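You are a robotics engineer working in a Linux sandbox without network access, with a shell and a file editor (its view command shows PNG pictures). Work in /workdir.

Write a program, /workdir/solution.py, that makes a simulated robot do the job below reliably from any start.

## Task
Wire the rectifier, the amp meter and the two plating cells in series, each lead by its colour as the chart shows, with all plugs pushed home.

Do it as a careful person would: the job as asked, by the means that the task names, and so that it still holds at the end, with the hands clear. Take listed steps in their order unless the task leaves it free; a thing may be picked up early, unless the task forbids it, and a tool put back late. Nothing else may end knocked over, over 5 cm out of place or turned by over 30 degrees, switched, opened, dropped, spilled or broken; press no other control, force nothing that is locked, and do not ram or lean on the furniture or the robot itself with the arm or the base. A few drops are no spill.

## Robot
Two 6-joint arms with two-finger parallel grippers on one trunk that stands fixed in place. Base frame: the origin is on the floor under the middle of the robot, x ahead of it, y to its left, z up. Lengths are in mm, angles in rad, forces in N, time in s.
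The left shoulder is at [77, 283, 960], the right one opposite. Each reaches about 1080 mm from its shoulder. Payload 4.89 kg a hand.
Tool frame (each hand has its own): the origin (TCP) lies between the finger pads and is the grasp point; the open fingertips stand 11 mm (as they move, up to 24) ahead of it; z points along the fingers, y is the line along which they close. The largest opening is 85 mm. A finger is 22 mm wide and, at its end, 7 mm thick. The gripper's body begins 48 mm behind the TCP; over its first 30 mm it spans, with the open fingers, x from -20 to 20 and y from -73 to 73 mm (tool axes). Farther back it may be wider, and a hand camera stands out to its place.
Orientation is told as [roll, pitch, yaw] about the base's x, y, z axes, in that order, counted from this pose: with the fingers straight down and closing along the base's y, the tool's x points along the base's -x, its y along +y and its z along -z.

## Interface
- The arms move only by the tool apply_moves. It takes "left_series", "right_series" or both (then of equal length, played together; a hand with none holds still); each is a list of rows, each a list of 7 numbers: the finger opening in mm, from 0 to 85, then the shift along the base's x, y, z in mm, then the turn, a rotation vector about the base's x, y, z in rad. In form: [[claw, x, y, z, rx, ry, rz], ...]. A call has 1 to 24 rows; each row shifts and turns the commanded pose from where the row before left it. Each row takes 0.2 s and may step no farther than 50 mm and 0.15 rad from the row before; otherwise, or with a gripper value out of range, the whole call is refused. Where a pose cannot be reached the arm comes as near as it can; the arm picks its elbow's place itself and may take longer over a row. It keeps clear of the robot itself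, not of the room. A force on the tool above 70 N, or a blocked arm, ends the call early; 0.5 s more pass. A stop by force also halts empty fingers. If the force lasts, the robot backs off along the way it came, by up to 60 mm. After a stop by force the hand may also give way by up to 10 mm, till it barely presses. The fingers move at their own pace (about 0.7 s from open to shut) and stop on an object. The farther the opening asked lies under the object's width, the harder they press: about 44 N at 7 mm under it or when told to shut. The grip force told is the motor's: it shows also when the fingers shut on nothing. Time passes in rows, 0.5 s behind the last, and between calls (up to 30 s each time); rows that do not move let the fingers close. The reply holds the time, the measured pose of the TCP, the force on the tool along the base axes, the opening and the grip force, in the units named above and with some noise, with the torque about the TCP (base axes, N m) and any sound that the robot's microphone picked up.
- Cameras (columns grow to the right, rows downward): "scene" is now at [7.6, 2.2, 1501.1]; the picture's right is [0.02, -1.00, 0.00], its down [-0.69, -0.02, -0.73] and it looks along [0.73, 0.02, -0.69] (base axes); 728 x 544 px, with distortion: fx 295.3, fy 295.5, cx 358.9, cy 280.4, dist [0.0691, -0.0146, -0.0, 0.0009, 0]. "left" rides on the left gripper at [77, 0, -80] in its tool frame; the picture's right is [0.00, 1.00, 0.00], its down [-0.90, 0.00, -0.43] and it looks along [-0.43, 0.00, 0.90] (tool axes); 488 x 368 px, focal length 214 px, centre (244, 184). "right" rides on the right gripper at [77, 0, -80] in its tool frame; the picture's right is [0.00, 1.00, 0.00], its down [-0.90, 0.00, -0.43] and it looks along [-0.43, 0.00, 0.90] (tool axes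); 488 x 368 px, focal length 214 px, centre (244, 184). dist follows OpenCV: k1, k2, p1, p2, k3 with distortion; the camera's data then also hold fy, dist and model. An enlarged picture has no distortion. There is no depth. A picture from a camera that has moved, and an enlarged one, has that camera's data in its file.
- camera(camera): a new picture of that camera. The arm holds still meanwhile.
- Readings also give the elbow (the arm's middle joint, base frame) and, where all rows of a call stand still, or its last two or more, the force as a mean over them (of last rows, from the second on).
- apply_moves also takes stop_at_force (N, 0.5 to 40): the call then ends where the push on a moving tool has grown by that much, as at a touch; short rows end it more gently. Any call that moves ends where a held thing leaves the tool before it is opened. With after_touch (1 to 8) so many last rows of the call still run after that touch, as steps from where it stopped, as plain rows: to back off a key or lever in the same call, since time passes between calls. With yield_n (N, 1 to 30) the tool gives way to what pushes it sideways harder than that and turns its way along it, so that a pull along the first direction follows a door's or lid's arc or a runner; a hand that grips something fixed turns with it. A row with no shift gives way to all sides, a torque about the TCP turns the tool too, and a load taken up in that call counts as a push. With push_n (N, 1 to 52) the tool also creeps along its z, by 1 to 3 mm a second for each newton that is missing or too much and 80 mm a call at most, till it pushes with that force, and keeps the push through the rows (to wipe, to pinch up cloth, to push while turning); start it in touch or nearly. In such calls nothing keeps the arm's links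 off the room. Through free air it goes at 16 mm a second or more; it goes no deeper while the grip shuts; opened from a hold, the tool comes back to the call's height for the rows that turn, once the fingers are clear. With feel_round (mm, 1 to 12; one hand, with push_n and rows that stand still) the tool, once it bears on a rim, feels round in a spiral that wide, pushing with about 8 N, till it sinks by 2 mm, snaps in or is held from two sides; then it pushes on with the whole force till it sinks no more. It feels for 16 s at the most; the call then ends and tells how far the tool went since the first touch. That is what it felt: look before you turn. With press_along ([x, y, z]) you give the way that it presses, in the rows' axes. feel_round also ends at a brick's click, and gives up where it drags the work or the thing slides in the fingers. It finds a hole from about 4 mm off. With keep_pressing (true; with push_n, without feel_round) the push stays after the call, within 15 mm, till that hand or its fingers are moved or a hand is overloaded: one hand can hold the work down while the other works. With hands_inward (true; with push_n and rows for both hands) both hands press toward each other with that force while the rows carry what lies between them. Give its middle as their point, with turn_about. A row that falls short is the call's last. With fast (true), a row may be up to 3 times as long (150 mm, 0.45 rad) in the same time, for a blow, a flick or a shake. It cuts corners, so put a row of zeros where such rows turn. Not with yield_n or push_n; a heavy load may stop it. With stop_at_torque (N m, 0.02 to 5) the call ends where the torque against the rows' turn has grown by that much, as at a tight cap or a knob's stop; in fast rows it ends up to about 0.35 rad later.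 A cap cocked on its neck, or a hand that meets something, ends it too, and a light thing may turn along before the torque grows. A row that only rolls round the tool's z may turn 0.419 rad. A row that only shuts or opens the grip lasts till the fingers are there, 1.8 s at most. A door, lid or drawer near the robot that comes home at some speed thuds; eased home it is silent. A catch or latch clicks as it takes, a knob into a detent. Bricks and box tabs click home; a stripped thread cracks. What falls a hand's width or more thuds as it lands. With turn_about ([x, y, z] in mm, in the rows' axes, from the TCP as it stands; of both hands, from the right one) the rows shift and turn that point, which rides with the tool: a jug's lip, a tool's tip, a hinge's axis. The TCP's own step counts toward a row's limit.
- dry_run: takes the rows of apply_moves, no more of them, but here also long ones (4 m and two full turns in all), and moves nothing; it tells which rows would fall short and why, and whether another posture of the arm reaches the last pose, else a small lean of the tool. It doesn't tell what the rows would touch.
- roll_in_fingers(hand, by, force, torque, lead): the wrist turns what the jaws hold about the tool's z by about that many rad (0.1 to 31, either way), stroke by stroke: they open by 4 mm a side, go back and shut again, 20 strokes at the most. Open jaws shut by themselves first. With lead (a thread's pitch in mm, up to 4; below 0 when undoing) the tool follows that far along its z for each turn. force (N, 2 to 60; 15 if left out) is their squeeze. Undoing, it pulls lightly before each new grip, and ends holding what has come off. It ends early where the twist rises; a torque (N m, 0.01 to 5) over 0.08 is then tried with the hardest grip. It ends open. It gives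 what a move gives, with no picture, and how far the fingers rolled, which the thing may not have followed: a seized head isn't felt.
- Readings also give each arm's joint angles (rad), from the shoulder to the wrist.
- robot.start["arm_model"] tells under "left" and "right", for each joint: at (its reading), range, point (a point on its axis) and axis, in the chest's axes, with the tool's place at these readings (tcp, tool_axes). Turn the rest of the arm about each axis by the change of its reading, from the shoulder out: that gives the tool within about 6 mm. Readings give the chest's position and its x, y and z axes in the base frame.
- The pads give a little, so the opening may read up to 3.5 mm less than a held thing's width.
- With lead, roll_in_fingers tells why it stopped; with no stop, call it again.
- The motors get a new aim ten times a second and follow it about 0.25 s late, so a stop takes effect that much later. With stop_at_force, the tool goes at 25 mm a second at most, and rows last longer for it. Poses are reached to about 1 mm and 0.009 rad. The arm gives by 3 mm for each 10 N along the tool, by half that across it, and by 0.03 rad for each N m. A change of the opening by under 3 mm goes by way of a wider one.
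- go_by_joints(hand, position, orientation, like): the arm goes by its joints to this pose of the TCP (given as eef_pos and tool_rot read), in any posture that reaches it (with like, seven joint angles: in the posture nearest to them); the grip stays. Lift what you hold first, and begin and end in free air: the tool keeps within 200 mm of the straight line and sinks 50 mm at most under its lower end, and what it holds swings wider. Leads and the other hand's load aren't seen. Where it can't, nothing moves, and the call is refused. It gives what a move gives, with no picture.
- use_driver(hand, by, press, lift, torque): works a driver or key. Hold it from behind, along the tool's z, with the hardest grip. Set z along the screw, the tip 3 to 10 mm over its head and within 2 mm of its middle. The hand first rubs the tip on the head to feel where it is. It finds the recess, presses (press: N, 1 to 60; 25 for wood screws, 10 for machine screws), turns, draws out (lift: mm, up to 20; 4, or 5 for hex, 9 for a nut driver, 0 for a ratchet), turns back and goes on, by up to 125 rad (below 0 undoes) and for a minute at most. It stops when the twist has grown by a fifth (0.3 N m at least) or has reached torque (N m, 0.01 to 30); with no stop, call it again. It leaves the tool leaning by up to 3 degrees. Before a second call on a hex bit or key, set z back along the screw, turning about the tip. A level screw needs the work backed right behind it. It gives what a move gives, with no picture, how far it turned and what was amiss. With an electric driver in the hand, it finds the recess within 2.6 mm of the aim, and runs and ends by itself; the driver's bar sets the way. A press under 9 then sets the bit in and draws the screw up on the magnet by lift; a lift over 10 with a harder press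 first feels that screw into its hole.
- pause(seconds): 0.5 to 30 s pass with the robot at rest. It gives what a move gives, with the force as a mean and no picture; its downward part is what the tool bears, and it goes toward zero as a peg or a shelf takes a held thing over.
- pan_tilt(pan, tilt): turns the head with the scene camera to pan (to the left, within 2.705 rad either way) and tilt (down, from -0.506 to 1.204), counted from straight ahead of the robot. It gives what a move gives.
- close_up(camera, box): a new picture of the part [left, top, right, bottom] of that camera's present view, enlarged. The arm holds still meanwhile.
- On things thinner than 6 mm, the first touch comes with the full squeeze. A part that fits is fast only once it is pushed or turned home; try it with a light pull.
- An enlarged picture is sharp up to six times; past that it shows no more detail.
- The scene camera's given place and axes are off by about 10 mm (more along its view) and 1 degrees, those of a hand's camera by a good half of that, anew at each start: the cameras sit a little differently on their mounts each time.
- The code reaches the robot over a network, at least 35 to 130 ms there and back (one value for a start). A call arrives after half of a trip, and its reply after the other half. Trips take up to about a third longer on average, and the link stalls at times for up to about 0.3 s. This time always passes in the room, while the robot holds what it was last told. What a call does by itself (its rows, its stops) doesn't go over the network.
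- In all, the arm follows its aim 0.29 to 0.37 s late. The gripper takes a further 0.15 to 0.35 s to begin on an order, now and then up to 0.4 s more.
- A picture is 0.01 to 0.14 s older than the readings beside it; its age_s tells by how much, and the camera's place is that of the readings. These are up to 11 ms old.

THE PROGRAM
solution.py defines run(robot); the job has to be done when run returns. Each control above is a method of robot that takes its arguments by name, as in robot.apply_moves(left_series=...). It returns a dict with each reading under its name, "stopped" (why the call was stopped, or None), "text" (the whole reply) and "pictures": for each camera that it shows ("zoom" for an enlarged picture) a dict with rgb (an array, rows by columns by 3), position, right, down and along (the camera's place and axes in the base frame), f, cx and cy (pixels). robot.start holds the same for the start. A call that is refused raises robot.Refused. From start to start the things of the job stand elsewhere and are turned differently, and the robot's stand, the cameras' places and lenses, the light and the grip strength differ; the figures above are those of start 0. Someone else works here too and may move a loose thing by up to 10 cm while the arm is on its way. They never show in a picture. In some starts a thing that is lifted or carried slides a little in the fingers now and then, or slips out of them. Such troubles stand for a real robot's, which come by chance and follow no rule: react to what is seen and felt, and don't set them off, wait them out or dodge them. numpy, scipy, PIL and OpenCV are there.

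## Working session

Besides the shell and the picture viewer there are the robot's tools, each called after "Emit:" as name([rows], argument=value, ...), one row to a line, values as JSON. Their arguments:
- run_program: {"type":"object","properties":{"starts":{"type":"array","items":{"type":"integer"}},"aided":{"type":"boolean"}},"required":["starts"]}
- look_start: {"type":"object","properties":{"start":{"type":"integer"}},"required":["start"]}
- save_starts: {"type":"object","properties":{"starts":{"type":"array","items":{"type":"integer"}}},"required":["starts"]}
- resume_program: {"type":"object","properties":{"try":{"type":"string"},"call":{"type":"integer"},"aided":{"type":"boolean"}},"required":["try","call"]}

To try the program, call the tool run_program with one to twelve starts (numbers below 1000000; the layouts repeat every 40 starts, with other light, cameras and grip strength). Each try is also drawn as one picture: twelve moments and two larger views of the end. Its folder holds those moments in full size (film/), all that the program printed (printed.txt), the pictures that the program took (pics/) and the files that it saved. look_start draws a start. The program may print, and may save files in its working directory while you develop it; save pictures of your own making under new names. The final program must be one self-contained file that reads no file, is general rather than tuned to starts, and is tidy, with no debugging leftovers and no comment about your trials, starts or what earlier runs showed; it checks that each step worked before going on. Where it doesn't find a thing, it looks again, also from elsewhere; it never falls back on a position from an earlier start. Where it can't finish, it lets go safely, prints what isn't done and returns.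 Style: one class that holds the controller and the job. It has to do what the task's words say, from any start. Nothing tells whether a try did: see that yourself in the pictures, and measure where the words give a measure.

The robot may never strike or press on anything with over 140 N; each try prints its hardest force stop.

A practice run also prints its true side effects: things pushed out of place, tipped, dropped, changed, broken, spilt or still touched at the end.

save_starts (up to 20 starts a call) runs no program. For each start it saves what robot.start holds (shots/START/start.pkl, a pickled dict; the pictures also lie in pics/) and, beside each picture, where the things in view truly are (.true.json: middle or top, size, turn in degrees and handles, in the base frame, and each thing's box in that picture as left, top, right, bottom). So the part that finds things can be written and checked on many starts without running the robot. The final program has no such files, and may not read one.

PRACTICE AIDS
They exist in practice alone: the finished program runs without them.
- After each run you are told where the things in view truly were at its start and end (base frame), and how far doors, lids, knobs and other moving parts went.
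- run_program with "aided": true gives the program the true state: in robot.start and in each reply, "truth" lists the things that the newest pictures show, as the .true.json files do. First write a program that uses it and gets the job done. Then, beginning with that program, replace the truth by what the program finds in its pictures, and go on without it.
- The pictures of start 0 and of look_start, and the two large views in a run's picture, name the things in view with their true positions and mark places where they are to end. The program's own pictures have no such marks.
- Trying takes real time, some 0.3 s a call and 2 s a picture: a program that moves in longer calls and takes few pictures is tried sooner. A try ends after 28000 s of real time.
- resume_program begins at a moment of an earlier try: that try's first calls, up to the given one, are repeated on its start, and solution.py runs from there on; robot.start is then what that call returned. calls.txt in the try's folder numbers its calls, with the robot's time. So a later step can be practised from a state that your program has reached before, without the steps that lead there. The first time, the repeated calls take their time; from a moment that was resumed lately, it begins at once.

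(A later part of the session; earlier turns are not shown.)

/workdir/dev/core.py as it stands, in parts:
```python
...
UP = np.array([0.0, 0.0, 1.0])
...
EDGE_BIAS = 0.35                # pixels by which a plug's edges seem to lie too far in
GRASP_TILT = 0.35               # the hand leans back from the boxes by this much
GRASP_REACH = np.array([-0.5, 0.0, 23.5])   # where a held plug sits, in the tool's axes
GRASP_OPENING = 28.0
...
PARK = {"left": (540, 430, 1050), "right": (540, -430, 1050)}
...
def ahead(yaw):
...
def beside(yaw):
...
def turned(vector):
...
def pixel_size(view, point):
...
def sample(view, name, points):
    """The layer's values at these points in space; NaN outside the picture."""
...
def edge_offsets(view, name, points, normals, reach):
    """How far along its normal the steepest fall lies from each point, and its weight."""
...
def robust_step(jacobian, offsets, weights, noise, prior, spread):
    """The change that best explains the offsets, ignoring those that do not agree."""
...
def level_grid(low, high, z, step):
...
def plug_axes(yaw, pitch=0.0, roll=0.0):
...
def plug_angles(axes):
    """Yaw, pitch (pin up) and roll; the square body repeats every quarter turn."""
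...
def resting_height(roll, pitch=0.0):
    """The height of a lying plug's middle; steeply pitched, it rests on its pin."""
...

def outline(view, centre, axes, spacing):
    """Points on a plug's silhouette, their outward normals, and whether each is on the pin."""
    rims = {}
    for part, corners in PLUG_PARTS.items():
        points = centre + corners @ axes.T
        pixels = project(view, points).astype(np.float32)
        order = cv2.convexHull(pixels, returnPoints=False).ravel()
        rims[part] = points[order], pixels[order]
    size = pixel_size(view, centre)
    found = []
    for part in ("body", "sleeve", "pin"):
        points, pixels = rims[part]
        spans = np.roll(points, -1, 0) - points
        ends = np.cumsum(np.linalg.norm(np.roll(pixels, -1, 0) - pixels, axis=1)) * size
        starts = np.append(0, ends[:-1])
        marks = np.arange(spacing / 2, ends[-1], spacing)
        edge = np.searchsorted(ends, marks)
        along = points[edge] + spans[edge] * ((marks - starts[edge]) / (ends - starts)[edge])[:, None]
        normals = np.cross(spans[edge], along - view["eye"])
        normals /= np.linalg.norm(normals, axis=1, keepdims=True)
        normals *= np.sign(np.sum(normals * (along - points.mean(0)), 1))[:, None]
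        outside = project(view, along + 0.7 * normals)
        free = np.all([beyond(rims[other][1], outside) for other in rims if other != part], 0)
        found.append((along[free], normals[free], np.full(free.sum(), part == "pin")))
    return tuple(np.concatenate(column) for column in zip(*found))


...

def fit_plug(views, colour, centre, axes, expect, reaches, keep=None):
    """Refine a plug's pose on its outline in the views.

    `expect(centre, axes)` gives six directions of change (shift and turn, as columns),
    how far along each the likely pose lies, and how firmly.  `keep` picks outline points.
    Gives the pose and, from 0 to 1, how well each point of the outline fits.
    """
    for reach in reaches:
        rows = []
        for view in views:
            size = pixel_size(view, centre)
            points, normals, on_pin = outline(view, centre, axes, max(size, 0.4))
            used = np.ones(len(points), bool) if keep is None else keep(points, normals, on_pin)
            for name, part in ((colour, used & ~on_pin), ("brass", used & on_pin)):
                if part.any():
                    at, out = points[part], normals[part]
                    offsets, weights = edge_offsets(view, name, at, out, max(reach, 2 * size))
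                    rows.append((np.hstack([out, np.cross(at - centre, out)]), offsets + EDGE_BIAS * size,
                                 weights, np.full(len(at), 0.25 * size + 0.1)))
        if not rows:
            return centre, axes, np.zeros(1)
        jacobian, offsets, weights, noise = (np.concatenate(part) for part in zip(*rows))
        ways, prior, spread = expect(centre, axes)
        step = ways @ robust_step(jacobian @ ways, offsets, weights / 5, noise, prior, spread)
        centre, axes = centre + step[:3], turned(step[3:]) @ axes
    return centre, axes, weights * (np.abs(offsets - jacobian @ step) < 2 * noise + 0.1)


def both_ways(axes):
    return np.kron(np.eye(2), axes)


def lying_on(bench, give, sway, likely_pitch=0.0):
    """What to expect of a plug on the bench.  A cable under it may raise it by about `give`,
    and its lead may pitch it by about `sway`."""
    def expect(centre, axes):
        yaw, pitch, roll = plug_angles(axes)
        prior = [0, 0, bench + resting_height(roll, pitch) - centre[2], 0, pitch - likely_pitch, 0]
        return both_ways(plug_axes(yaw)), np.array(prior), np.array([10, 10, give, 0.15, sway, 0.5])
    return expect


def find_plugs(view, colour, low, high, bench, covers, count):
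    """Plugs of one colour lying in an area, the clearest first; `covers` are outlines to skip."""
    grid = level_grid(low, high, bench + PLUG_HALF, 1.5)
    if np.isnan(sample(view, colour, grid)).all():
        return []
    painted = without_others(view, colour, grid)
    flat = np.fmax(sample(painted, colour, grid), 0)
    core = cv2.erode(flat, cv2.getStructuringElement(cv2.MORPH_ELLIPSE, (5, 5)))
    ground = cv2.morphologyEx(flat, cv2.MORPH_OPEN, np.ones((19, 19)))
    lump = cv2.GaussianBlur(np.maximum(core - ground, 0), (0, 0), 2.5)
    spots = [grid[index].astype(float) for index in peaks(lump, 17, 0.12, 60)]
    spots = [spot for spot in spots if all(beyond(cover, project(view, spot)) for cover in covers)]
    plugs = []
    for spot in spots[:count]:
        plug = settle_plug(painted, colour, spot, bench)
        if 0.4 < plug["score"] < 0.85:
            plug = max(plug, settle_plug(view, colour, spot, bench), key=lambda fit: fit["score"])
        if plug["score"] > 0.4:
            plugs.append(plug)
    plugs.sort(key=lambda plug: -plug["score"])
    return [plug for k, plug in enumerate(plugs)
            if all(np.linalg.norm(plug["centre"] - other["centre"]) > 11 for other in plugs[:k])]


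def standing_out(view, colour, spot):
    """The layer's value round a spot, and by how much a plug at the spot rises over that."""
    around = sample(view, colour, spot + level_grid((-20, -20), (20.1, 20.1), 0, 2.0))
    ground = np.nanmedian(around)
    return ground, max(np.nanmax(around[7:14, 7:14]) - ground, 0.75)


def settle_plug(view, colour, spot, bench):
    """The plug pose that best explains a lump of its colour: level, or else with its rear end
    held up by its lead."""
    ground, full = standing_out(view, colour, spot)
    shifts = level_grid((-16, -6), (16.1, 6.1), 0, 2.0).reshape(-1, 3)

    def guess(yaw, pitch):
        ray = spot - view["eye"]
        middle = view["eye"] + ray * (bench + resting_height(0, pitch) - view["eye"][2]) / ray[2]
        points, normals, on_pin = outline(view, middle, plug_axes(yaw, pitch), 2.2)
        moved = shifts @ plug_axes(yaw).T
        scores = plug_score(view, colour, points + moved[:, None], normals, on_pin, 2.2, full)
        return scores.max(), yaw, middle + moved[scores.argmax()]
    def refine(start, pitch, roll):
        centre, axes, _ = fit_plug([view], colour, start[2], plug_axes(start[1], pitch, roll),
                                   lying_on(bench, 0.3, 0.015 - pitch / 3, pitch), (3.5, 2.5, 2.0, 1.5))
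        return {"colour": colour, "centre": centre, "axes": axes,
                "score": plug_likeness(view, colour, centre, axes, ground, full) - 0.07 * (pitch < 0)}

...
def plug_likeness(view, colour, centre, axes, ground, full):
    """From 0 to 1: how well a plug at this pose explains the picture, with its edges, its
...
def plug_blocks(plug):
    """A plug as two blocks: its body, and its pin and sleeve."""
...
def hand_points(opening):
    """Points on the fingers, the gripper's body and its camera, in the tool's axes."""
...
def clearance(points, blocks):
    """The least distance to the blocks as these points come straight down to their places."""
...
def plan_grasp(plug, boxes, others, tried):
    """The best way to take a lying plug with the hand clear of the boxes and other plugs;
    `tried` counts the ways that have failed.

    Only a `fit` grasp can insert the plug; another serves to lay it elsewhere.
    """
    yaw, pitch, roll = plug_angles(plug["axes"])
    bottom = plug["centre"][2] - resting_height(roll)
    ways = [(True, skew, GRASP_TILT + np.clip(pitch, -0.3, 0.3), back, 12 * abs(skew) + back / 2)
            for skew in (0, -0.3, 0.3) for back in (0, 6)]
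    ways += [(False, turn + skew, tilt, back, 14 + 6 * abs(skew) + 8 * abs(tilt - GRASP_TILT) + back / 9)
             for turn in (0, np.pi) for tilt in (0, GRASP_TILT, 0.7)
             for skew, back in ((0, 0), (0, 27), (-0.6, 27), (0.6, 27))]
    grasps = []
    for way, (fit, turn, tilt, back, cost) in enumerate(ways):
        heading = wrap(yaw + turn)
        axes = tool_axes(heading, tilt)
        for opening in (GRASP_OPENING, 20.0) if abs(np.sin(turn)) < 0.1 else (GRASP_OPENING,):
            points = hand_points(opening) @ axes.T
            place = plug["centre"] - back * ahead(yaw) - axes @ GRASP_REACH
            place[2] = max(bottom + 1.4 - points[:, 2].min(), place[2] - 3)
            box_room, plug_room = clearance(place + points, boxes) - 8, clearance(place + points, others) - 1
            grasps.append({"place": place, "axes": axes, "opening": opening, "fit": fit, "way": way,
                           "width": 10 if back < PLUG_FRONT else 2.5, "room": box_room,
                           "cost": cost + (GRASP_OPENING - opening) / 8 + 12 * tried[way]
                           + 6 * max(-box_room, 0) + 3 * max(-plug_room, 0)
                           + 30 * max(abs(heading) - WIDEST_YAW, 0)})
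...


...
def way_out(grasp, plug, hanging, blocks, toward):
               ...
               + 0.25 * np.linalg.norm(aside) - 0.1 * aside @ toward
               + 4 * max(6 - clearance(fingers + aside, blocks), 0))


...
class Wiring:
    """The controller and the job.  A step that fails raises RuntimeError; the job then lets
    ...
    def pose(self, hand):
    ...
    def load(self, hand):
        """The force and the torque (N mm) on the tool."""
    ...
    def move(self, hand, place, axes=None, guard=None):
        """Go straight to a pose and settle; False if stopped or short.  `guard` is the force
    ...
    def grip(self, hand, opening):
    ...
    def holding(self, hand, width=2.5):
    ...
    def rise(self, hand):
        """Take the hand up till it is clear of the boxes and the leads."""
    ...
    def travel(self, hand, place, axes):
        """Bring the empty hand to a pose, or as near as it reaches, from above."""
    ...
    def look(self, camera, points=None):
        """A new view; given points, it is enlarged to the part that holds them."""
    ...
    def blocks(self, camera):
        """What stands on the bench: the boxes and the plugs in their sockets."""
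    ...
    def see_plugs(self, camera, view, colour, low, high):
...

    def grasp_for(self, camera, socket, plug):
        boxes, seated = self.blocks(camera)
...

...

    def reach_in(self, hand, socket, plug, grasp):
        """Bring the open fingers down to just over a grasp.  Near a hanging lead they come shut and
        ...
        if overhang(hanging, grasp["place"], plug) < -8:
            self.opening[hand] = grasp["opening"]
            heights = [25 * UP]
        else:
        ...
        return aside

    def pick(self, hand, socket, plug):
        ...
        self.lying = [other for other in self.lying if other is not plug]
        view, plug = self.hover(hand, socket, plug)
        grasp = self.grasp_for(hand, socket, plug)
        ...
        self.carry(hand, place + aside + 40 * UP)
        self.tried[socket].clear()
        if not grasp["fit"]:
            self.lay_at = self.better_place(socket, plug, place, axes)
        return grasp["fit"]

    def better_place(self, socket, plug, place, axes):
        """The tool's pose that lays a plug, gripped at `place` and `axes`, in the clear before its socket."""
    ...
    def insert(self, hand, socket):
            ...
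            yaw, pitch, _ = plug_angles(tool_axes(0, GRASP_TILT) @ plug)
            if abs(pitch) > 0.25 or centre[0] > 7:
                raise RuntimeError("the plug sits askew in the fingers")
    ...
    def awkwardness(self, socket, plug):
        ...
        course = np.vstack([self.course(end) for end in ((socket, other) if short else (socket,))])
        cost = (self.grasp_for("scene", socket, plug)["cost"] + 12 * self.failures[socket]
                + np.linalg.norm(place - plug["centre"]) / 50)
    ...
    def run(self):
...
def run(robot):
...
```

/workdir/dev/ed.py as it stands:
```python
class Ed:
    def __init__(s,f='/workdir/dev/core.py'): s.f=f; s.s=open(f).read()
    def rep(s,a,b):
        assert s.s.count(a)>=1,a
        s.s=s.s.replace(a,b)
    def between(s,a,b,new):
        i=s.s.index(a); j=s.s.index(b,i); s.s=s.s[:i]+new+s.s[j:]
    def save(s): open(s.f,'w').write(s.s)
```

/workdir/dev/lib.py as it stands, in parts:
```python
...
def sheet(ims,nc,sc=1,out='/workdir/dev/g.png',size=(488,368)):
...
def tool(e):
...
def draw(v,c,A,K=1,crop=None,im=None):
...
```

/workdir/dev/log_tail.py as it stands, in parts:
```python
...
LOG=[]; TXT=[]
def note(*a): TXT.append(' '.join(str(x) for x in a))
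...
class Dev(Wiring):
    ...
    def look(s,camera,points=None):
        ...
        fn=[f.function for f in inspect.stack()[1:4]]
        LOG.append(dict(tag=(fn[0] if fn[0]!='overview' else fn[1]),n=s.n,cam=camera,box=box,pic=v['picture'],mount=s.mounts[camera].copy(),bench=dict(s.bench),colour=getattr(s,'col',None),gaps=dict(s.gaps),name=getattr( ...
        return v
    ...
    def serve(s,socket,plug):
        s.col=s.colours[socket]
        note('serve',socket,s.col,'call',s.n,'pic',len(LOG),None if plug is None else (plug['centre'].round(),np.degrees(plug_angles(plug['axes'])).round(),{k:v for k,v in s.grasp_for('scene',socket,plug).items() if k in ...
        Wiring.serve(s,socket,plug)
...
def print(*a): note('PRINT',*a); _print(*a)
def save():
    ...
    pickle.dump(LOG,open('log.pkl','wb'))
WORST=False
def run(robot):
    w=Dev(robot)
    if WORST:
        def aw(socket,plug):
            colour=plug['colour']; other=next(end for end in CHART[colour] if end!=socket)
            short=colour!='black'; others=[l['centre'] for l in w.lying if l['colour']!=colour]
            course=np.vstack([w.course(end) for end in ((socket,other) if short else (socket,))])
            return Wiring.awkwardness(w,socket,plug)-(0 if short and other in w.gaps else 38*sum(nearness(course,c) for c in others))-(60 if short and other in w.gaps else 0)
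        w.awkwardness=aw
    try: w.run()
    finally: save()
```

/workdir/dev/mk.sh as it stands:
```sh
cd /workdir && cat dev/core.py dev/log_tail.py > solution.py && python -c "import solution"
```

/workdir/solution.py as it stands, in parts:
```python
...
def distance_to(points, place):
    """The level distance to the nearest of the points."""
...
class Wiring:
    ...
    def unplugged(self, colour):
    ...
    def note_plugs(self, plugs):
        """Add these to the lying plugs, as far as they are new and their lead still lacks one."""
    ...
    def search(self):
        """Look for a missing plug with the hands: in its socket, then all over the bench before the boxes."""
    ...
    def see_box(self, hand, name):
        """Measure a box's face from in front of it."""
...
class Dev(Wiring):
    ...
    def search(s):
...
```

```bash
cd /workdir/dev; cat > x.py <<'E'
from ed import Ed
e=Ed()
e.between('def lying_on(','def find_plugs(','''def lying_on(bench, likely_pitch):
    """What to expect of a plug on the bench."""
    def expect(centre, axes):
        yaw, pitch, roll = plug_angles(axes)
        prior = [0, 0, bench + resting_height(roll, pitch) - centre[2], 0, pitch - likely_pitch, 0]
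        spread = [10, 10, 0.3, 0.15, 0.015 + abs(likely_pitch) / 3, 0.5]
        return both_ways(plug_axes(yaw)), np.array(prior), np.array(spread)
    return expect


''')
e.rep("lying_on(bench, 0.3, 0.015 - pitch / 3, pitch)","lying_on(bench, pitch)")
e.between('def standing_out(','def settle_plug(','')
e.rep('''    ground, full = standing_out(view, colour, spot)
''','''    around = sample(view, colour, spot + level_grid((-20, -20), (20.1, 20.1), 0, 2.0))
    ground = np.nanmedian(around)
    full = max(np.nanmax(around[7:14, 7:14]) - ground, 0.75)
''')
# single-view fit
e.between('def fit_plug(','def both_ways(','''def fit_plug(view, colour, centre, axes, expect, reaches, keep=None):
    """Refine a plug's pose on its outline.

    `expect(centre, axes)` gives six directions of change (shift and turn, as columns),
    how far along each the likely pose lies, and how firmly.  `keep` picks outline points.
    Gives the pose and, from 0 to 1, how well each point of the outline fits.
    """
    for reach in reaches:
        size = pixel_size(view, centre)
        noise = 0.25 * size + 0.1
        points, normals, on_pin = outline(view, centre, axes, max(size, 0.4))
        used = np.ones(len(points), bool) if keep is None else keep(points, normals, on_pin)
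        rows = []
        for name, part in ((colour, used & ~on_pin), ("brass", used & on_pin)):
            if part.any():
                at, out = points[part], normals[part]
                offsets, weights = edge_offsets(view, name, at, out, max(reach, 2 * size))
                rows.append((np.hstack([out, np.cross(at - centre, out)]), offsets + EDGE_BIAS * size, weights))
        if not rows:
            return centre, axes, np.zeros(1)
        jacobian, offsets, weights = (np.concatenate(part) for part in zip(*rows))
        ways, prior, spread = expect(centre, axes)
        step = ways @ robust_step(jacobian @ ways, offsets, weights / 5, noise, prior, spread)
        centre, axes = centre + step[:3], turned(step[3:]) @ axes
    return centre, axes, weights * (np.abs(offsets - jacobian @ step) < 2 * noise + 0.1)


''')
e.rep("fit_plug([view],","fit_plug(view,")
# grasp planning
e.rep('''    bottom = plug["centre"][2] - resting_height(roll)
    ways = [(True, skew, GRASP_TILT + np.clip(pitch, -0.3, 0.3), back, 12 * abs(skew) + back / 2)''','''    bottom = plug["centre"][2] - resting_height(roll, pitch)
    ways = [(True, skew, GRASP_TILT + np.clip(pitch, -0.4, 0.3), back, 12 * abs(skew) + back / 2)''')
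e.rep('''            points = hand_points(opening) @ axes.T
            place = plug["centre"] - back * ahead(yaw) - axes @ GRASP_REACH
''','''            points = np.vstack([hand_points(opening), hand_points(0)]) @ axes.T
            place = plug["centre"] - back * plug["axes"][:, 0] - axes @ GRASP_REACH
''')
e.rep('''               + 4 * max(6 - clearance(fingers + aside, blocks), 0))''','''               + 4 * max(6 - clearance(np.vstack([fingers + aside / 2, fingers + aside]), blocks), 0))''')
e.between('    def grasp_for(','    def reach_in(','''    def grasp_for(self, camera, plug, tried):
        boxes, seated = self.blocks(camera)
        others = [block for other in self.lying if np.linalg.norm(other["centre"] - plug["centre"]) > 10
                  for block in plug_blocks(other)]
        return plan_grasp(plug, boxes + seated, others, tried)

    def find_again(self, hand, view, plug, reach):
        """The plug as a hand's view shows it, near where it was last seen; None if it is not there."""
        seen = self.see_plugs(hand, view, plug["colour"], plug["centre"] - reach, plug["centre"] + reach)
        return max((other for other in seen if other["score"] > 0.53), default=None,
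                   key=lambda other: other["score"] - np.linalg.norm(other["centre"] - plug["centre"]) / 150)

    def hover(self, hand, socket, plug):
        """Bring the open hand over a plug and measure it, and its neighbours, from there."""
        self.rise(hand)
        self.opening[hand] = GRASP_OPENING
        for _ in range(4):
            grasp = self.grasp_for(hand, plug, self.tried[socket])
            if grasp["room"] < -6:
                self.refuted.append(plug["centre"])
                raise RuntimeError("there is no room for the hand at the plug")
            self.travel(hand, grasp["place"] + 70 * UP, grasp["axes"])
            view = self.look(hand)
            last, plug = plug, self.find_again(hand, view, plug, 70)
            if plug is None:
                self.refuted.append(last["centre"])
                raise RuntimeError("the plug is not where it was seen")
            if alike(plug, last, 12):
                break
        for other in self.lying:
            if np.linalg.norm(other["centre"] - plug["centre"]) < 55:
                seen = settle_plug(view, other["colour"], other["centre"], self.bench[hand])
                other.update(seen if seen["score"] > 0.7 else {})
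        return plug

''')
e.between('''        view, plug = self.hover(hand, socket, plug)''','''        self.opening[hand] = grasp["opening"]
        self.move(hand, grasp["place"] + 14''','''        last = self.hover(hand, socket, plug)
        grasp = self.grasp_for(hand, last, self.tried[socket])
        self.tried[socket][grasp["way"]] += 1
        aside = self.reach_in(hand, socket, last, grasp)
        plug = self.find_again(hand, self.look(hand), last, 40)
        if plug is None or not alike(plug, last, 18):
            raise RuntimeError("the plug has moved")
        grasp = self.grasp_for(hand, plug, Counter({grasp["way"]: -9}))
''')
e.rep('''        self.tried[socket].clear()
        if not grasp["fit"]:
            self.lay_at = self.better_place(socket, plug, place, axes)
        return grasp["fit"]''','''        self.lay_at = self.better_place(socket, plug, place, axes)
        self.tried[socket].clear()
        return grasp["fit"]''')
e.rep('''self.grasp_for("scene", socket, plug)["cost"]''','''self.grasp_for("scene", plug, self.tried[socket])["cost"]''')
e.rep('''def outline(view,''','''def alike(plug, other, within):
    """Whether two sightings put a plug in about the same pose."""
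    return (np.linalg.norm(plug["centre"] - other["centre"]) < within
            and plug["axes"][:, 0] @ other["axes"][:, 0] > 0.8)


def outline(view,''')
e.rep('''if abs(pitch) > 0.25 or centre[0] > 7:''','''if not -0.35 < pitch < 0.25 or centre[0] > 7:''')
e.save()
e=Ed('/workdir/dev/log_tail.py')
e.rep("s.grasp_for('scene',socket,plug)","s.grasp_for('scene',plug,s.tried[socket])")
e.rep("tag=(fn[0] if fn[0]!='overview' else fn[1])","tag={'overview':fn[1],'pick':'see_closer'}.get(fn[0],fn[0])")
e.rep("WORST=False\n","""WORST=False
FAULT=False
class Faulty(Dev):
    '''test only: lets go of plugs on the way, and leaves plugs half in'''
    def __init__(s,robot):
        Dev.__init__(s,robot); s.rng=np.random.default_rng(int(abs(robot.start['pictures']['scene']['position'][0])*1000)); s.faults=0
    def carry(s,hand,place,axes=None):
        if s.holding(hand) and s.faults<5 and s.rng.random()<0.06:
            s.faults+=1; here=s.pose(hand)[0]; s.move(hand,here+(place-here)*s.rng.random(),guard=6)
            note('PRINT FAULT drop at',s.pose(hand)[0].round(),sys._getframe(1).f_code.co_name,'pic',len(LOG)); s.grip(hand,22); s.grip(hand,0)
        Dev.carry(s,hand,place,axes)
    def push_home(s,hand,socket,aim,tip):
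        if s.faults<5 and s.rng.random()<0.15 and sys._getframe(1).f_code.co_name=='insert':
            s.faults+=1; d=s.rng.uniform(6,13); note('PRINT FAULT half in',round(d),'pic',len(LOG))
            s.move(hand,s.pose(hand)[0]+(7+d)*ahead(s.faces[socket[0]]['yaw']),guard=12); return True
        return Dev.push_home(s,hand,socket,aim,tip)
""")
e.rep("    w=Dev(robot)\n","    w=(Faulty if FAULT else Dev)(robot)\n")
e.save()
E
python x.py; sh mk.sh
cat > e_close.py <<'E'
from lib import *
import core, os
from multiprocessing import Pool
cv2.setNumThreads(1)
def tr(e,col,near):
    ts=[t for t in e['st']['truth'] if t['name']==col+' plug']
    if not ts: return None
    t=min(ts,key=lambda t:np.linalg.norm(np.array(t['centre'])-near)); return np.array(t['centre']),t['tilt']-90,t['yaw']+90
def err(q,t):
    if q is None: return np.array([99,0,0,0,0.])
    d=q['centre']+2.5*q['axes'][:,0]-t[0]; y,p,r=plug_angles(q['axes'])
    return np.array([d@ahead(y),d@beside(y),d[2],np.degrees(p)-t[1],q['score']])
def fake(e):
    w=Wiring.__new__(Wiring); w.state=e['st']; w.faces=e['faces']; w.gaps=e['gaps']; w.bench=e['bench']; w.opening={h:e['st'][h+'_finger_gap'] for h in PARK}; return w
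def one(run):
    log=load(run); out=[]
    for i,e in enumerate(log):
        if e['tag']=='see_closer' and log[i-1]['tag'] in('hover','pick'):
            h=log[i-1]; col=e['colour']; p=tool(h)[0]; t0=tr(h,col,p); t1=tr(e,col,p)
            if t0 is None or t1 is None: continue
            q=fake(h).find_again(h['cam'],view(h),dict(colour=col,centre=t0[0]),70)
            s=None if q is None else fake(e).find_again(e['cam'],view(e),q,40)
            out.append((run[-11:],i,col,t0[1],t1[1],np.linalg.norm(t0[0]-t1[0]),err(q,t0),err(s,t1),s is not None and alike(q,s,18)))
    return out
if __name__=='__main__':
    runs=sorted(sum((glob.glob(a) for a in sys.argv[1:]),[]))
    out=sum(Pool(2).map(one,runs,1),[]); print(len(out))
    for k,n in zip(range(6,8),('hover','closer')):
        E=np.array([o[k] for o in out]); print(n,'med',np.median(E,0),'p95',np.percentile(np.abs(E),95,0),'max',np.abs(E).max(0),'minscore',np.sort(E[:,4])[:6].round(2))
    np.set_printoptions(precision=1,formatter={'float':lambda x:f'{x:.2f}' if 0<x<1 else f'{x:.0f}'})
    for o in out:
        if not o[8] or any(np.abs(o[k][:3]).max()>3 or abs(o[k][3])>7 or o[k][4]<.65 for k in (6,7)): print(o[0],o[1],o[2][:3],o[3],o[4],'mv',round(o[5]),*o[6:])
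E
time python e_close.py '../runs/013*' '../runs/015*' '../runs/017*' '../runs/018*'
```

```text
267
hover med [-0.11  0.05  0.08  0.14  0.9 ] p95 [1.61 1.55 2.02 2.6  0.95] max [65.93 55.96 38.73 12.92  0.97] minscore [0.59 0.64 0.66 0.67 0.68 0.68]
closer med [0.09 0.12 0.06 0.17 0.9 ] p95 [2.02 1.49 1.8  2.28 0.94] max [66.6  55.7  39.54 23.46  0.97] minscore [0.59 0.62 0.63 0.64 0.68 0.72]
013_start12 34 red 0 0 mv 0 [-35 -56 -37 -0 0.90] [-36 -56 -37 -0 0.93] True
013_start12 39 red 0 0 mv 0 [-36 -52 -37 0.02 0.92] [-35 -53 -37 0.22 0.92] True
013_start12 72 bla 0 0 mv 0 [0.28 1 -0 0.53 0.64] [0.28 1 0.62 1 0.81] True
015_start41 53 yel 0 0 mv 0 [66 41 -39 -0 0.92] [67 38 -40 0.74 0.96] True
015_start41 58 yel 0 0 mv 0 [65 41 -39 -0 0.92] [66 39 -39 0.42 0.97] True
015_start43 68 blu -14 -5 mv 11 [2 -0 -4 13 0.80] [1 -1 -3 5 0.84] True
015_start52 48 red 0 0 mv 0 [-37 -50 -38 0.40 0.94] [-38 -50 -38 0.63 0.94] True
017_start14 57 bla 0 0 mv 0 [0.13 -0 1 0.58 0.84] [0.21 0.14 0.75 0.36 0.63] True
017_start87 43 bla 0 0 mv 0 [1 -1 2 0.52 0.97] [-0 -1 3 0.13 0.72] True
18_start126 64 bla -1 -1 mv 2 [0.48 1 0.45 1 0.82] [0.98 1 0.49 2 0.64] True
18_start128 64 yel -8 -5 mv 5 [0.41 0.59 -1 8 0.84] [2 0.55 -1 5 0.86] True
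018_start18 73 bla 0 0 mv 0 [-0 -0 -0 0.34 0.59] [-0 -0 -1 0.58 0.92] True
018_start19 112 yel -23 -23 mv 1 [0.38 0.87 2 -3 0.78] [0.51 0.94 1 -2 0.62] True
018_start19 125 yel -22 -23 mv 1 [0.52 0.81 2 -4 0.76] [2 0.61 -5 23 0.59] True
real	1m3.227s
user	1m56.688s
sys	0m2.010s
```

```bash
cd /workdir/dev; cat > x.py <<'E'
from lib import *
from e_close import tr,fake
ims=[]
for run,i in (('017_start14',57),('017_start87',43),('018_start126',64),('018_start19',125)):
    log=load('../runs/'+run); e=log[i]; v=view(e); col=e['colour']; t=tr(e,col,tool(e)[0]); b=e['bench'][e['cam']]
    q=fake(e).find_again(e['cam'],v,dict(colour=col,centre=t[0]),40); s=settle_plug(v,col,np.append(t[0][:2],b+6),b)
    print(q['score'],s['score'],q['centre'],s['centre'],np.degrees(plug_angles(q['axes'])),np.degrees(plug_angles(s['axes'])))
    ims+=[(draw(v,p['centre'],p['axes'],3,300),run) for p in (q,s)]
sheet(ims,4,1,size=(300,300))
E
python x.py
```

```text
0.7497775554656982 0.844538688659668 [845.63 331.81 746.85] [845.72 331.85 746.74] [ 7.15  0.33 -0.76] [ 7.21  0.35 -0.4 ]
0.701166033744812 0.9585874080657959 [789.36 468.34 748.03] [789.01 468.22 748.26] [-1.33  0.63  0.13] [-1.59  0.63 -2.08]
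0.6535557508468628 0.8599627017974854 [655.89  79.42 748.46] [655.91  79.41 748.46] [-18.02   0.52  17.59] [-18.01   0.58  17.69]
0.6145370531082153 0.5787259936332703 [687.94 126.13 752.1 ] [688.76 125.68 747.52] [ 24.23 -18.92  22.06] [ 21.27  -0.25 -19.29]
```

View /workdir/dev/g.png

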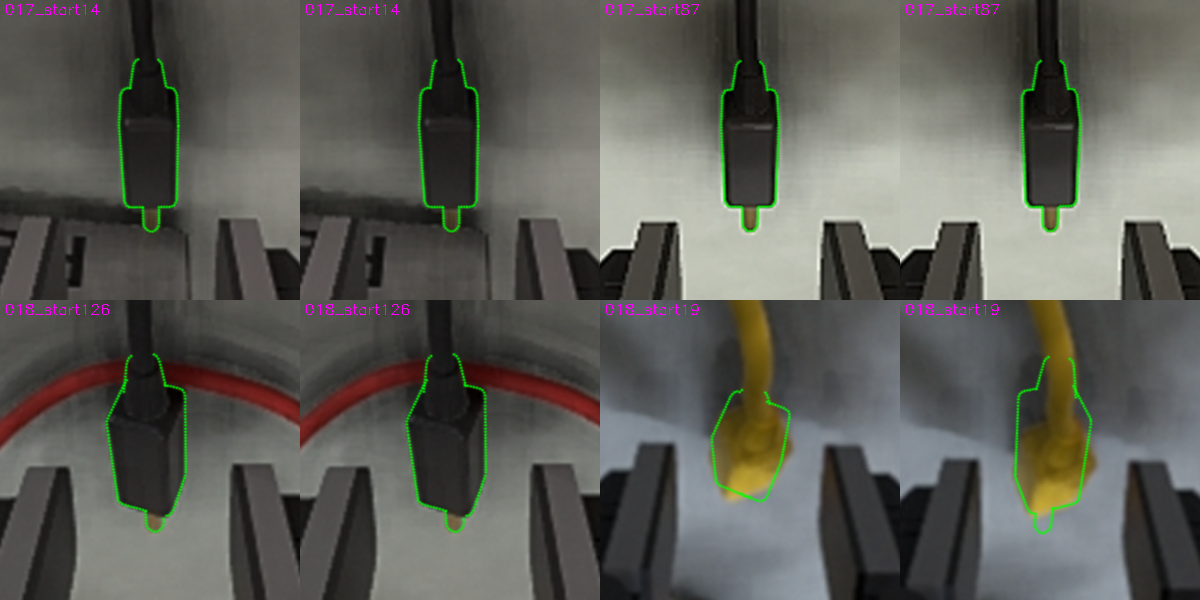

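```bash
cd /workdir/dev; cat > x.py <<'E'
from ed import Ed
e=Ed()
e.rep('''    around = sample(view, colour, spot + level_grid((-20, -20), (20.1, 20.1), 0, 2.0))
    ground = np.nanmedian(around)
    full = max(np.nanmax(around[7:14, 7:14]) - ground, 0.75)
''','''    _, full = standing_out(view, colour, spot)
''')
e.rep('def settle_plug(','''def standing_out(view, colour, spot):
    """The layer's value round a spot, and by how much a plug at the spot rises over that."""
    around = sample(view, colour, spot + level_grid((-20, -20), (20.1, 20.1), 0, 2.0))
    if np.isnan(around[10, 10]):
        return 0.0, 0.75
    ground = np.nanmedian(around)
    return ground, max(np.nanmax(around[7:14, 7:14]) - ground, 0.75)


def settle_plug(''')
e.rep("plug_likeness(view, colour, centre, axes, ground, full)","plug_likeness(view, colour, centre, axes)")
e.rep('''    gap = max(1.4 * pixel_size(view, centre), 1.2)
    edges =''','''    ground, full = standing_out(view, colour, centre)
    gap = max(1.4 * pixel_size(view, centre), 1.2)
    edges =''')
e.rep('''            raise RuntimeError("the plug has moved")
''','''            raise RuntimeError("the plug has moved")
        if alike(plug, last, 8) and plug["score"] < last["score"] - 0.1:
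            plug = last
''')
e.save()
E
python x.py; sh mk.sh; time python e_close.py '../runs/017*' '../runs/018*'; python e_find.py core '../runs/015*' '../runs/018*'
```

```text
134
hover med [-0.03  0.09  0.34  0.05  0.91] p95 [1.25 1.3  1.9  3.3  0.95] max [1.74 1.78 2.12 8.41 0.97] minscore [0.6  0.77 0.77 0.77 0.78 0.8 ]
closer med [0.25 0.14 0.06 0.02 0.91] p95 [1.94 1.27 1.81 2.62 0.95] max [ 2.71  1.49  4.96 23.46  0.96] minscore [0.6  0.61 0.73 0.78 0.83 0.84]
18_start128 64 yel -8 -5 mv 5 [0.41 0.59 -1 8 0.84] [2 0.55 -1 5 0.84] True
018_start18 73 bla 0 0 mv 0 [0.72 0.01 0.65 -8 0.60] [-0 -0 -1 0.58 0.92] True
018_start19 112 yel -23 -23 mv 1 [0.38 0.87 2 -3 0.77] [0.51 0.94 1 -2 0.61] True
018_start19 125 yel -22 -23 mv 1 [0.52 0.81 2 -4 0.77] [2 0.61 -5 23 0.60] True
s per search 0.759844809176202
survey true 675 pct [0.   0.81 0.88 0.92 0.93] [('yel', 0, '015_41', 46, 0), ('bla', 0, '015_47', 28, 0), ('bla', 0, '015_47', 36, 0), ('bla', 0, '015_47', 44, 0), ('bla', 0, '015_47', 52, 0), ('bla', 0, '015_47', 60, 0), ('bla', 0, '015_47', 68, 0), ('bla', 0, '015_47', 80, 0), ('bla', 0, '015_47', 89, 0), ('bla', 0, '015_47', 101, 0), ('bla', 0, '015_58', 35, 0), ('bla', 0, '015_58', 42, 0)]
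survey ghost 403 pct [0.   0.   0.43 0.67 0.73] [('yel', 0.8, '015_41', 46, [758.0, -174.0]), ('bla', 0.75, '015_58', 35, [692.0, -52.0]), ('bla', 0.75, '015_58', 64, [729.0, -67.0]), ('yel', 0.74, '018_19', 48, [734.0, 135.0]), ('bla', 0.74, '018_18', 68, [726.0, -67.0]), ('bla', 0.73, '015_58', 78, [549.0, -269.0]), ('bla', 0.73, '015_58', 43, [549.0, -270.0]), ('bla', 0.73, '015_58', 70, [549.0, -269.0]), ('bla', 0.73, '015_58', 59, [549.0, -270.0]), ('bla', 0.73, '015_58', 51, [548.0, -269.0]), ('bla', 0.72, '018_18', 67, [548.0, -268.0]), ('bla', 0.72, '015_58', 42, [549.0, -269.0])]
pick true 139 pct [0.72 0.86 0.91 0.94 0.95] [('blu', 0, '015_43', 67, 0), ('bla', 0.58, '018_18', 72, -2), ('yel', 0.59, '018_19', 49, -1), ('yel', 0.77, '018_19', 91, -10), ('yel', 0.77, '018_19', 111, -10), ('yel', 0.77, '018_19', 124, -9), ('yel', 0.78, '018_19', 82, -11), ('yel', 0.8, '018_19', 73, -10), ('yel', 0.8, '018_19', 102, -7), ('bla', 0.82, '015_47', 97, -1), ('bla', 0.83, '015_47', 85, 0), ('bla', 0.83, '015_47', 109, -1)]
pick ghost 142 pct [0.   0.   0.   0.   0.57] [('yel', 0.82, '018_19', 42, [695.0, 72.0]), ('yel', 0.79, '015_58', 28, [739.0, 15.0]), ('blu', 0.79, '015_43', 67, [669.0, -104.0]), ('bla', 0.52, '018_18', 72, [758.0, -244.0]), ('bla', 0.5, '015_58', 60, [541.0, -258.0]), ('bla', 0.49, '18_131', 49, [717.0, -223.0]), ('bla', 0.46, '015_41', 69, [778.0, -463.0]), ('bla', 0.44, '18_130', 56, [594.0, 340.0]), ('bla', 0.41, '018_17', 63, [668.0, -412.0]), ('bla', 0.41, '18_132', 28, [750.0, -313.0]), ('bla', 0, '015_41', 14, 0), ('blu', 0, '015_41', 21, 0)]
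search true 12 pct [0.   0.   0.3  0.85 0.88] [('yel', 0, '018_19', 72, 0), ('yel', 0, '018_19', 81, 0), ('yel', 0, '018_19', 90, 0), ('yel', 0, '018_19', 101, 0), ('yel', 0, '018_19', 110, 0), ('yel', 0, '018_19', 123, 0), ('bla', 0.6, '015_47', 104, 4), ('bla', 0.61, '015_47', 92, 4), ('bla', 0.62, '015_47', 83, -6), ('bla', 0.65, '015_47', 71, -5), ('bla', 0.88, '018_18', 71, 0), ('bla', 0.89, '015_58', 86, 0)]
search ghost 12 pct [0.   0.   0.7  0.8  0.81] [('yel', 0.81, '018_19', 81, [670.0, 134.0]), ('yel', 0.8, '018_19', 72, [671.0, 132.0]), ('yel', 0.8, '018_19', 110, [675.0, 130.0]), ('yel', 0.8, '018_19', 90, [673.0, 135.0]), ('yel', 0.79, '018_19', 123, [685.0, 125.0]), ('yel', 0.79, '018_19', 101, [676.0, 128.0]), ('bla', 0.61, '018_18', 71, [871.0, -278.0]), ('bla', 0.5, '015_58', 86, [757.0, -243.0]), ('bla', 0, '015_47', 71, 0), ('bla', 0, '015_47', 83, 0), ('bla', 0, '015_47', 92, 0), ('bla', 0, '015_47', 104, 0)]
turned [('yel', 0.85, '015_51', 37, 16), ('bla', 0.94, '18_130', 27, 16), ('bla', 0.93, '18_130', 34, 16), ('bla', 0.93, '18_130', 41, 16), ('bla', 0.94, '18_130', 48, 17), ('bla', 0.94, '18_130', 55, 17), ('bla', 0.95, '18_130', 56, 17), ('yel', 0.79, '018_19', 20, 15), ('yel', 0.79, '018_19', 52, -13), ('yel', 0.79, '018_19', 68, -13), ('yel', 0.79, '018_19', 86, -13), ('yel', 0.76, '018_19', 87, -13)]
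real	0m31.324s
user	0m55.371s
sys	0m1.545s
```

```bash
cd /workdir/dev; cat > x.py <<'E'
from lib import *
from e_close import tr,fake
ims=[]
for run,i,col,c in (('015_start58',28,'yellow',(739,15)),('015_start41',46,'yellow',(758,-174)),('018_start19',42,'yellow',(695,72)),('018_start18',71,'black',(871,-278)),('018_start18',68,'black',(726,-67)),('015_start58',35,'black',(692,-52)),('018_start18',67,'black',(548,-268)),('018_start18',72,'black',(758,-244))):
    log=load('../runs/'+run); e=log[i]; v=view(e); b=e['bench'][e['cam']]; c=np.array([*c,b+6.]); t=tr(e,col,c)
    P=fake(e).see_plugs(e['cam'],v,col,c-100,c+100); q=min(P,key=lambda q:np.linalg.norm(q['centre']-c))
    print(run,i,t,q['score'],q['centre'],np.degrees(plug_angles(q['axes'])))
    ims+=[(draw(v,q['centre'],q['axes'],3 if e['cam']!='scene' else 5,300),run)]
sheet(ims,4,1,size=(300,300))
E
python x.py
```

```text
015_start58 28 (array([744.,  22., 746.]), -1, 35.0) 0.8976021409034729 [741.85  20.37 746.56] [34.27 -0.41 13.39]
015_start41 46 (array([ 768., -178.,  746.]), 0, -45.0) 0.823223226070404 [ 758.02 -173.83  751.54] [-28.95 -20.81  37.78]
018_start19 42 (array([693.,  70., 751.]), -15, -64.0) 0.8216045498847961 [694.86  72.12 747.03] [-67.    -0.22  28.98]
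018_start18 71 (array([ 817., -256.,  746.]), 0, -8.0) 0.6119807362556458 [ 871.35 -277.56  747.28] [ 96.39   0.01 -34.76]
018_start18 68 (array([ 817., -256.,  746.]), 0, -8.0) 0.7379487156867981 [726.44 -67.31 748.42] [ 56.89  -0.02 -42.32]
015_start58 35 (array([ 817., -256.,  746.]), 0, -8.0) 0.7420822381973267 [692.17 -51.94 748.29] [87.45  0.11 39.13]
018_start18 67 (array([ 817., -256.,  746.]), 0, -8.0) 0.7149659395217896 [ 548.01 -268.16  747.84] [-21.99   0.16  19.6 ]
018_start18 72 (array([ 817., -256.,  746.]), 0, -8.0) 0.5311774015426636 [ 757.28 -243.73  745.99] [-1.75 -0.02 -2.75]
```

View /workdir/dev/g.png

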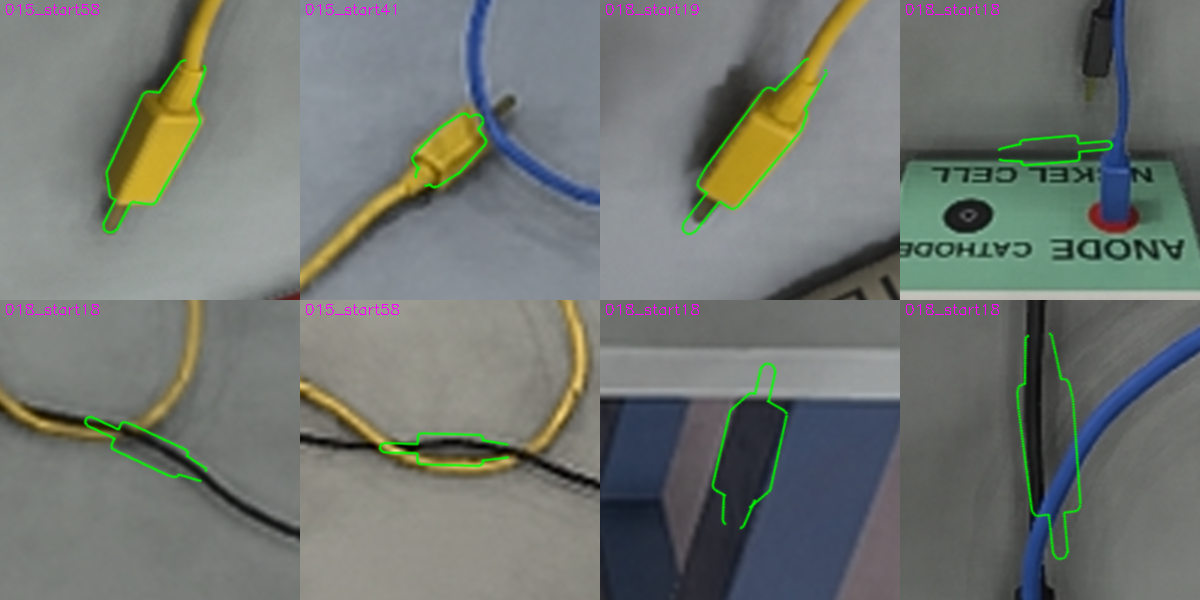

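```bash
cd /workdir/dev; cat > x.py <<'E'
from ed import Ed
e=Ed()
e.rep("half + (2, 12, 0))","half + (9, 12, 0))")
e.between('''                self.note_plugs([plug for plug in self.see_plugs("scene"''','''            if len(self.lying) + len(self.gaps) ==''','''                self.note_plugs(self.see_plugs("scene", view, colour, low, high), least)
''')
e.between('    def note_plugs(','    def search(','''    def note_plugs(self, plugs, least):
        """Add these to the lying plugs, as far as they are clear, new, and their lead still lacks one."""
        for plug in plugs:
            known = [lying["centre"] for lying in self.lying if lying["colour"] == plug["colour"]]
            doubts = sum(distance_to([spot], plug["centre"]) < 20 for spot in self.refuted)
            if (plug["score"] > least + 0.08 * doubts and distance_to(known, plug["centre"]) > 15
                    and len(known) < len(self.unplugged(plug["colour"]))):
                self.lying.append(plug)

''')
e.between('''                    self.note_plugs([plug for plug in self.see_plugs(hand''','''    def see_box(''','''                    self.note_plugs(self.see_plugs(hand, view, colour, place - 170, place + 170), least)

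''')
e.rep('''            raise RuntimeError("the fingers did not close on the plug alone")''','''            self.refuted.append(plug["centre"])
            raise RuntimeError("the fingers did not close on the plug alone")''')
e.rep('''            self.misses += 1
''','''            self.misses += 1
            self.refuted.clear()
''')
e.rep("# where the head saw a plug, but a hand found none","# where a plug was seen, but a hand got none")
e.save()
E
python x.py; sh mk.sh; cd ..; sed -i 's/^FAULT=False/FAULT=True/' solution.py
```

```text
(no output)
```

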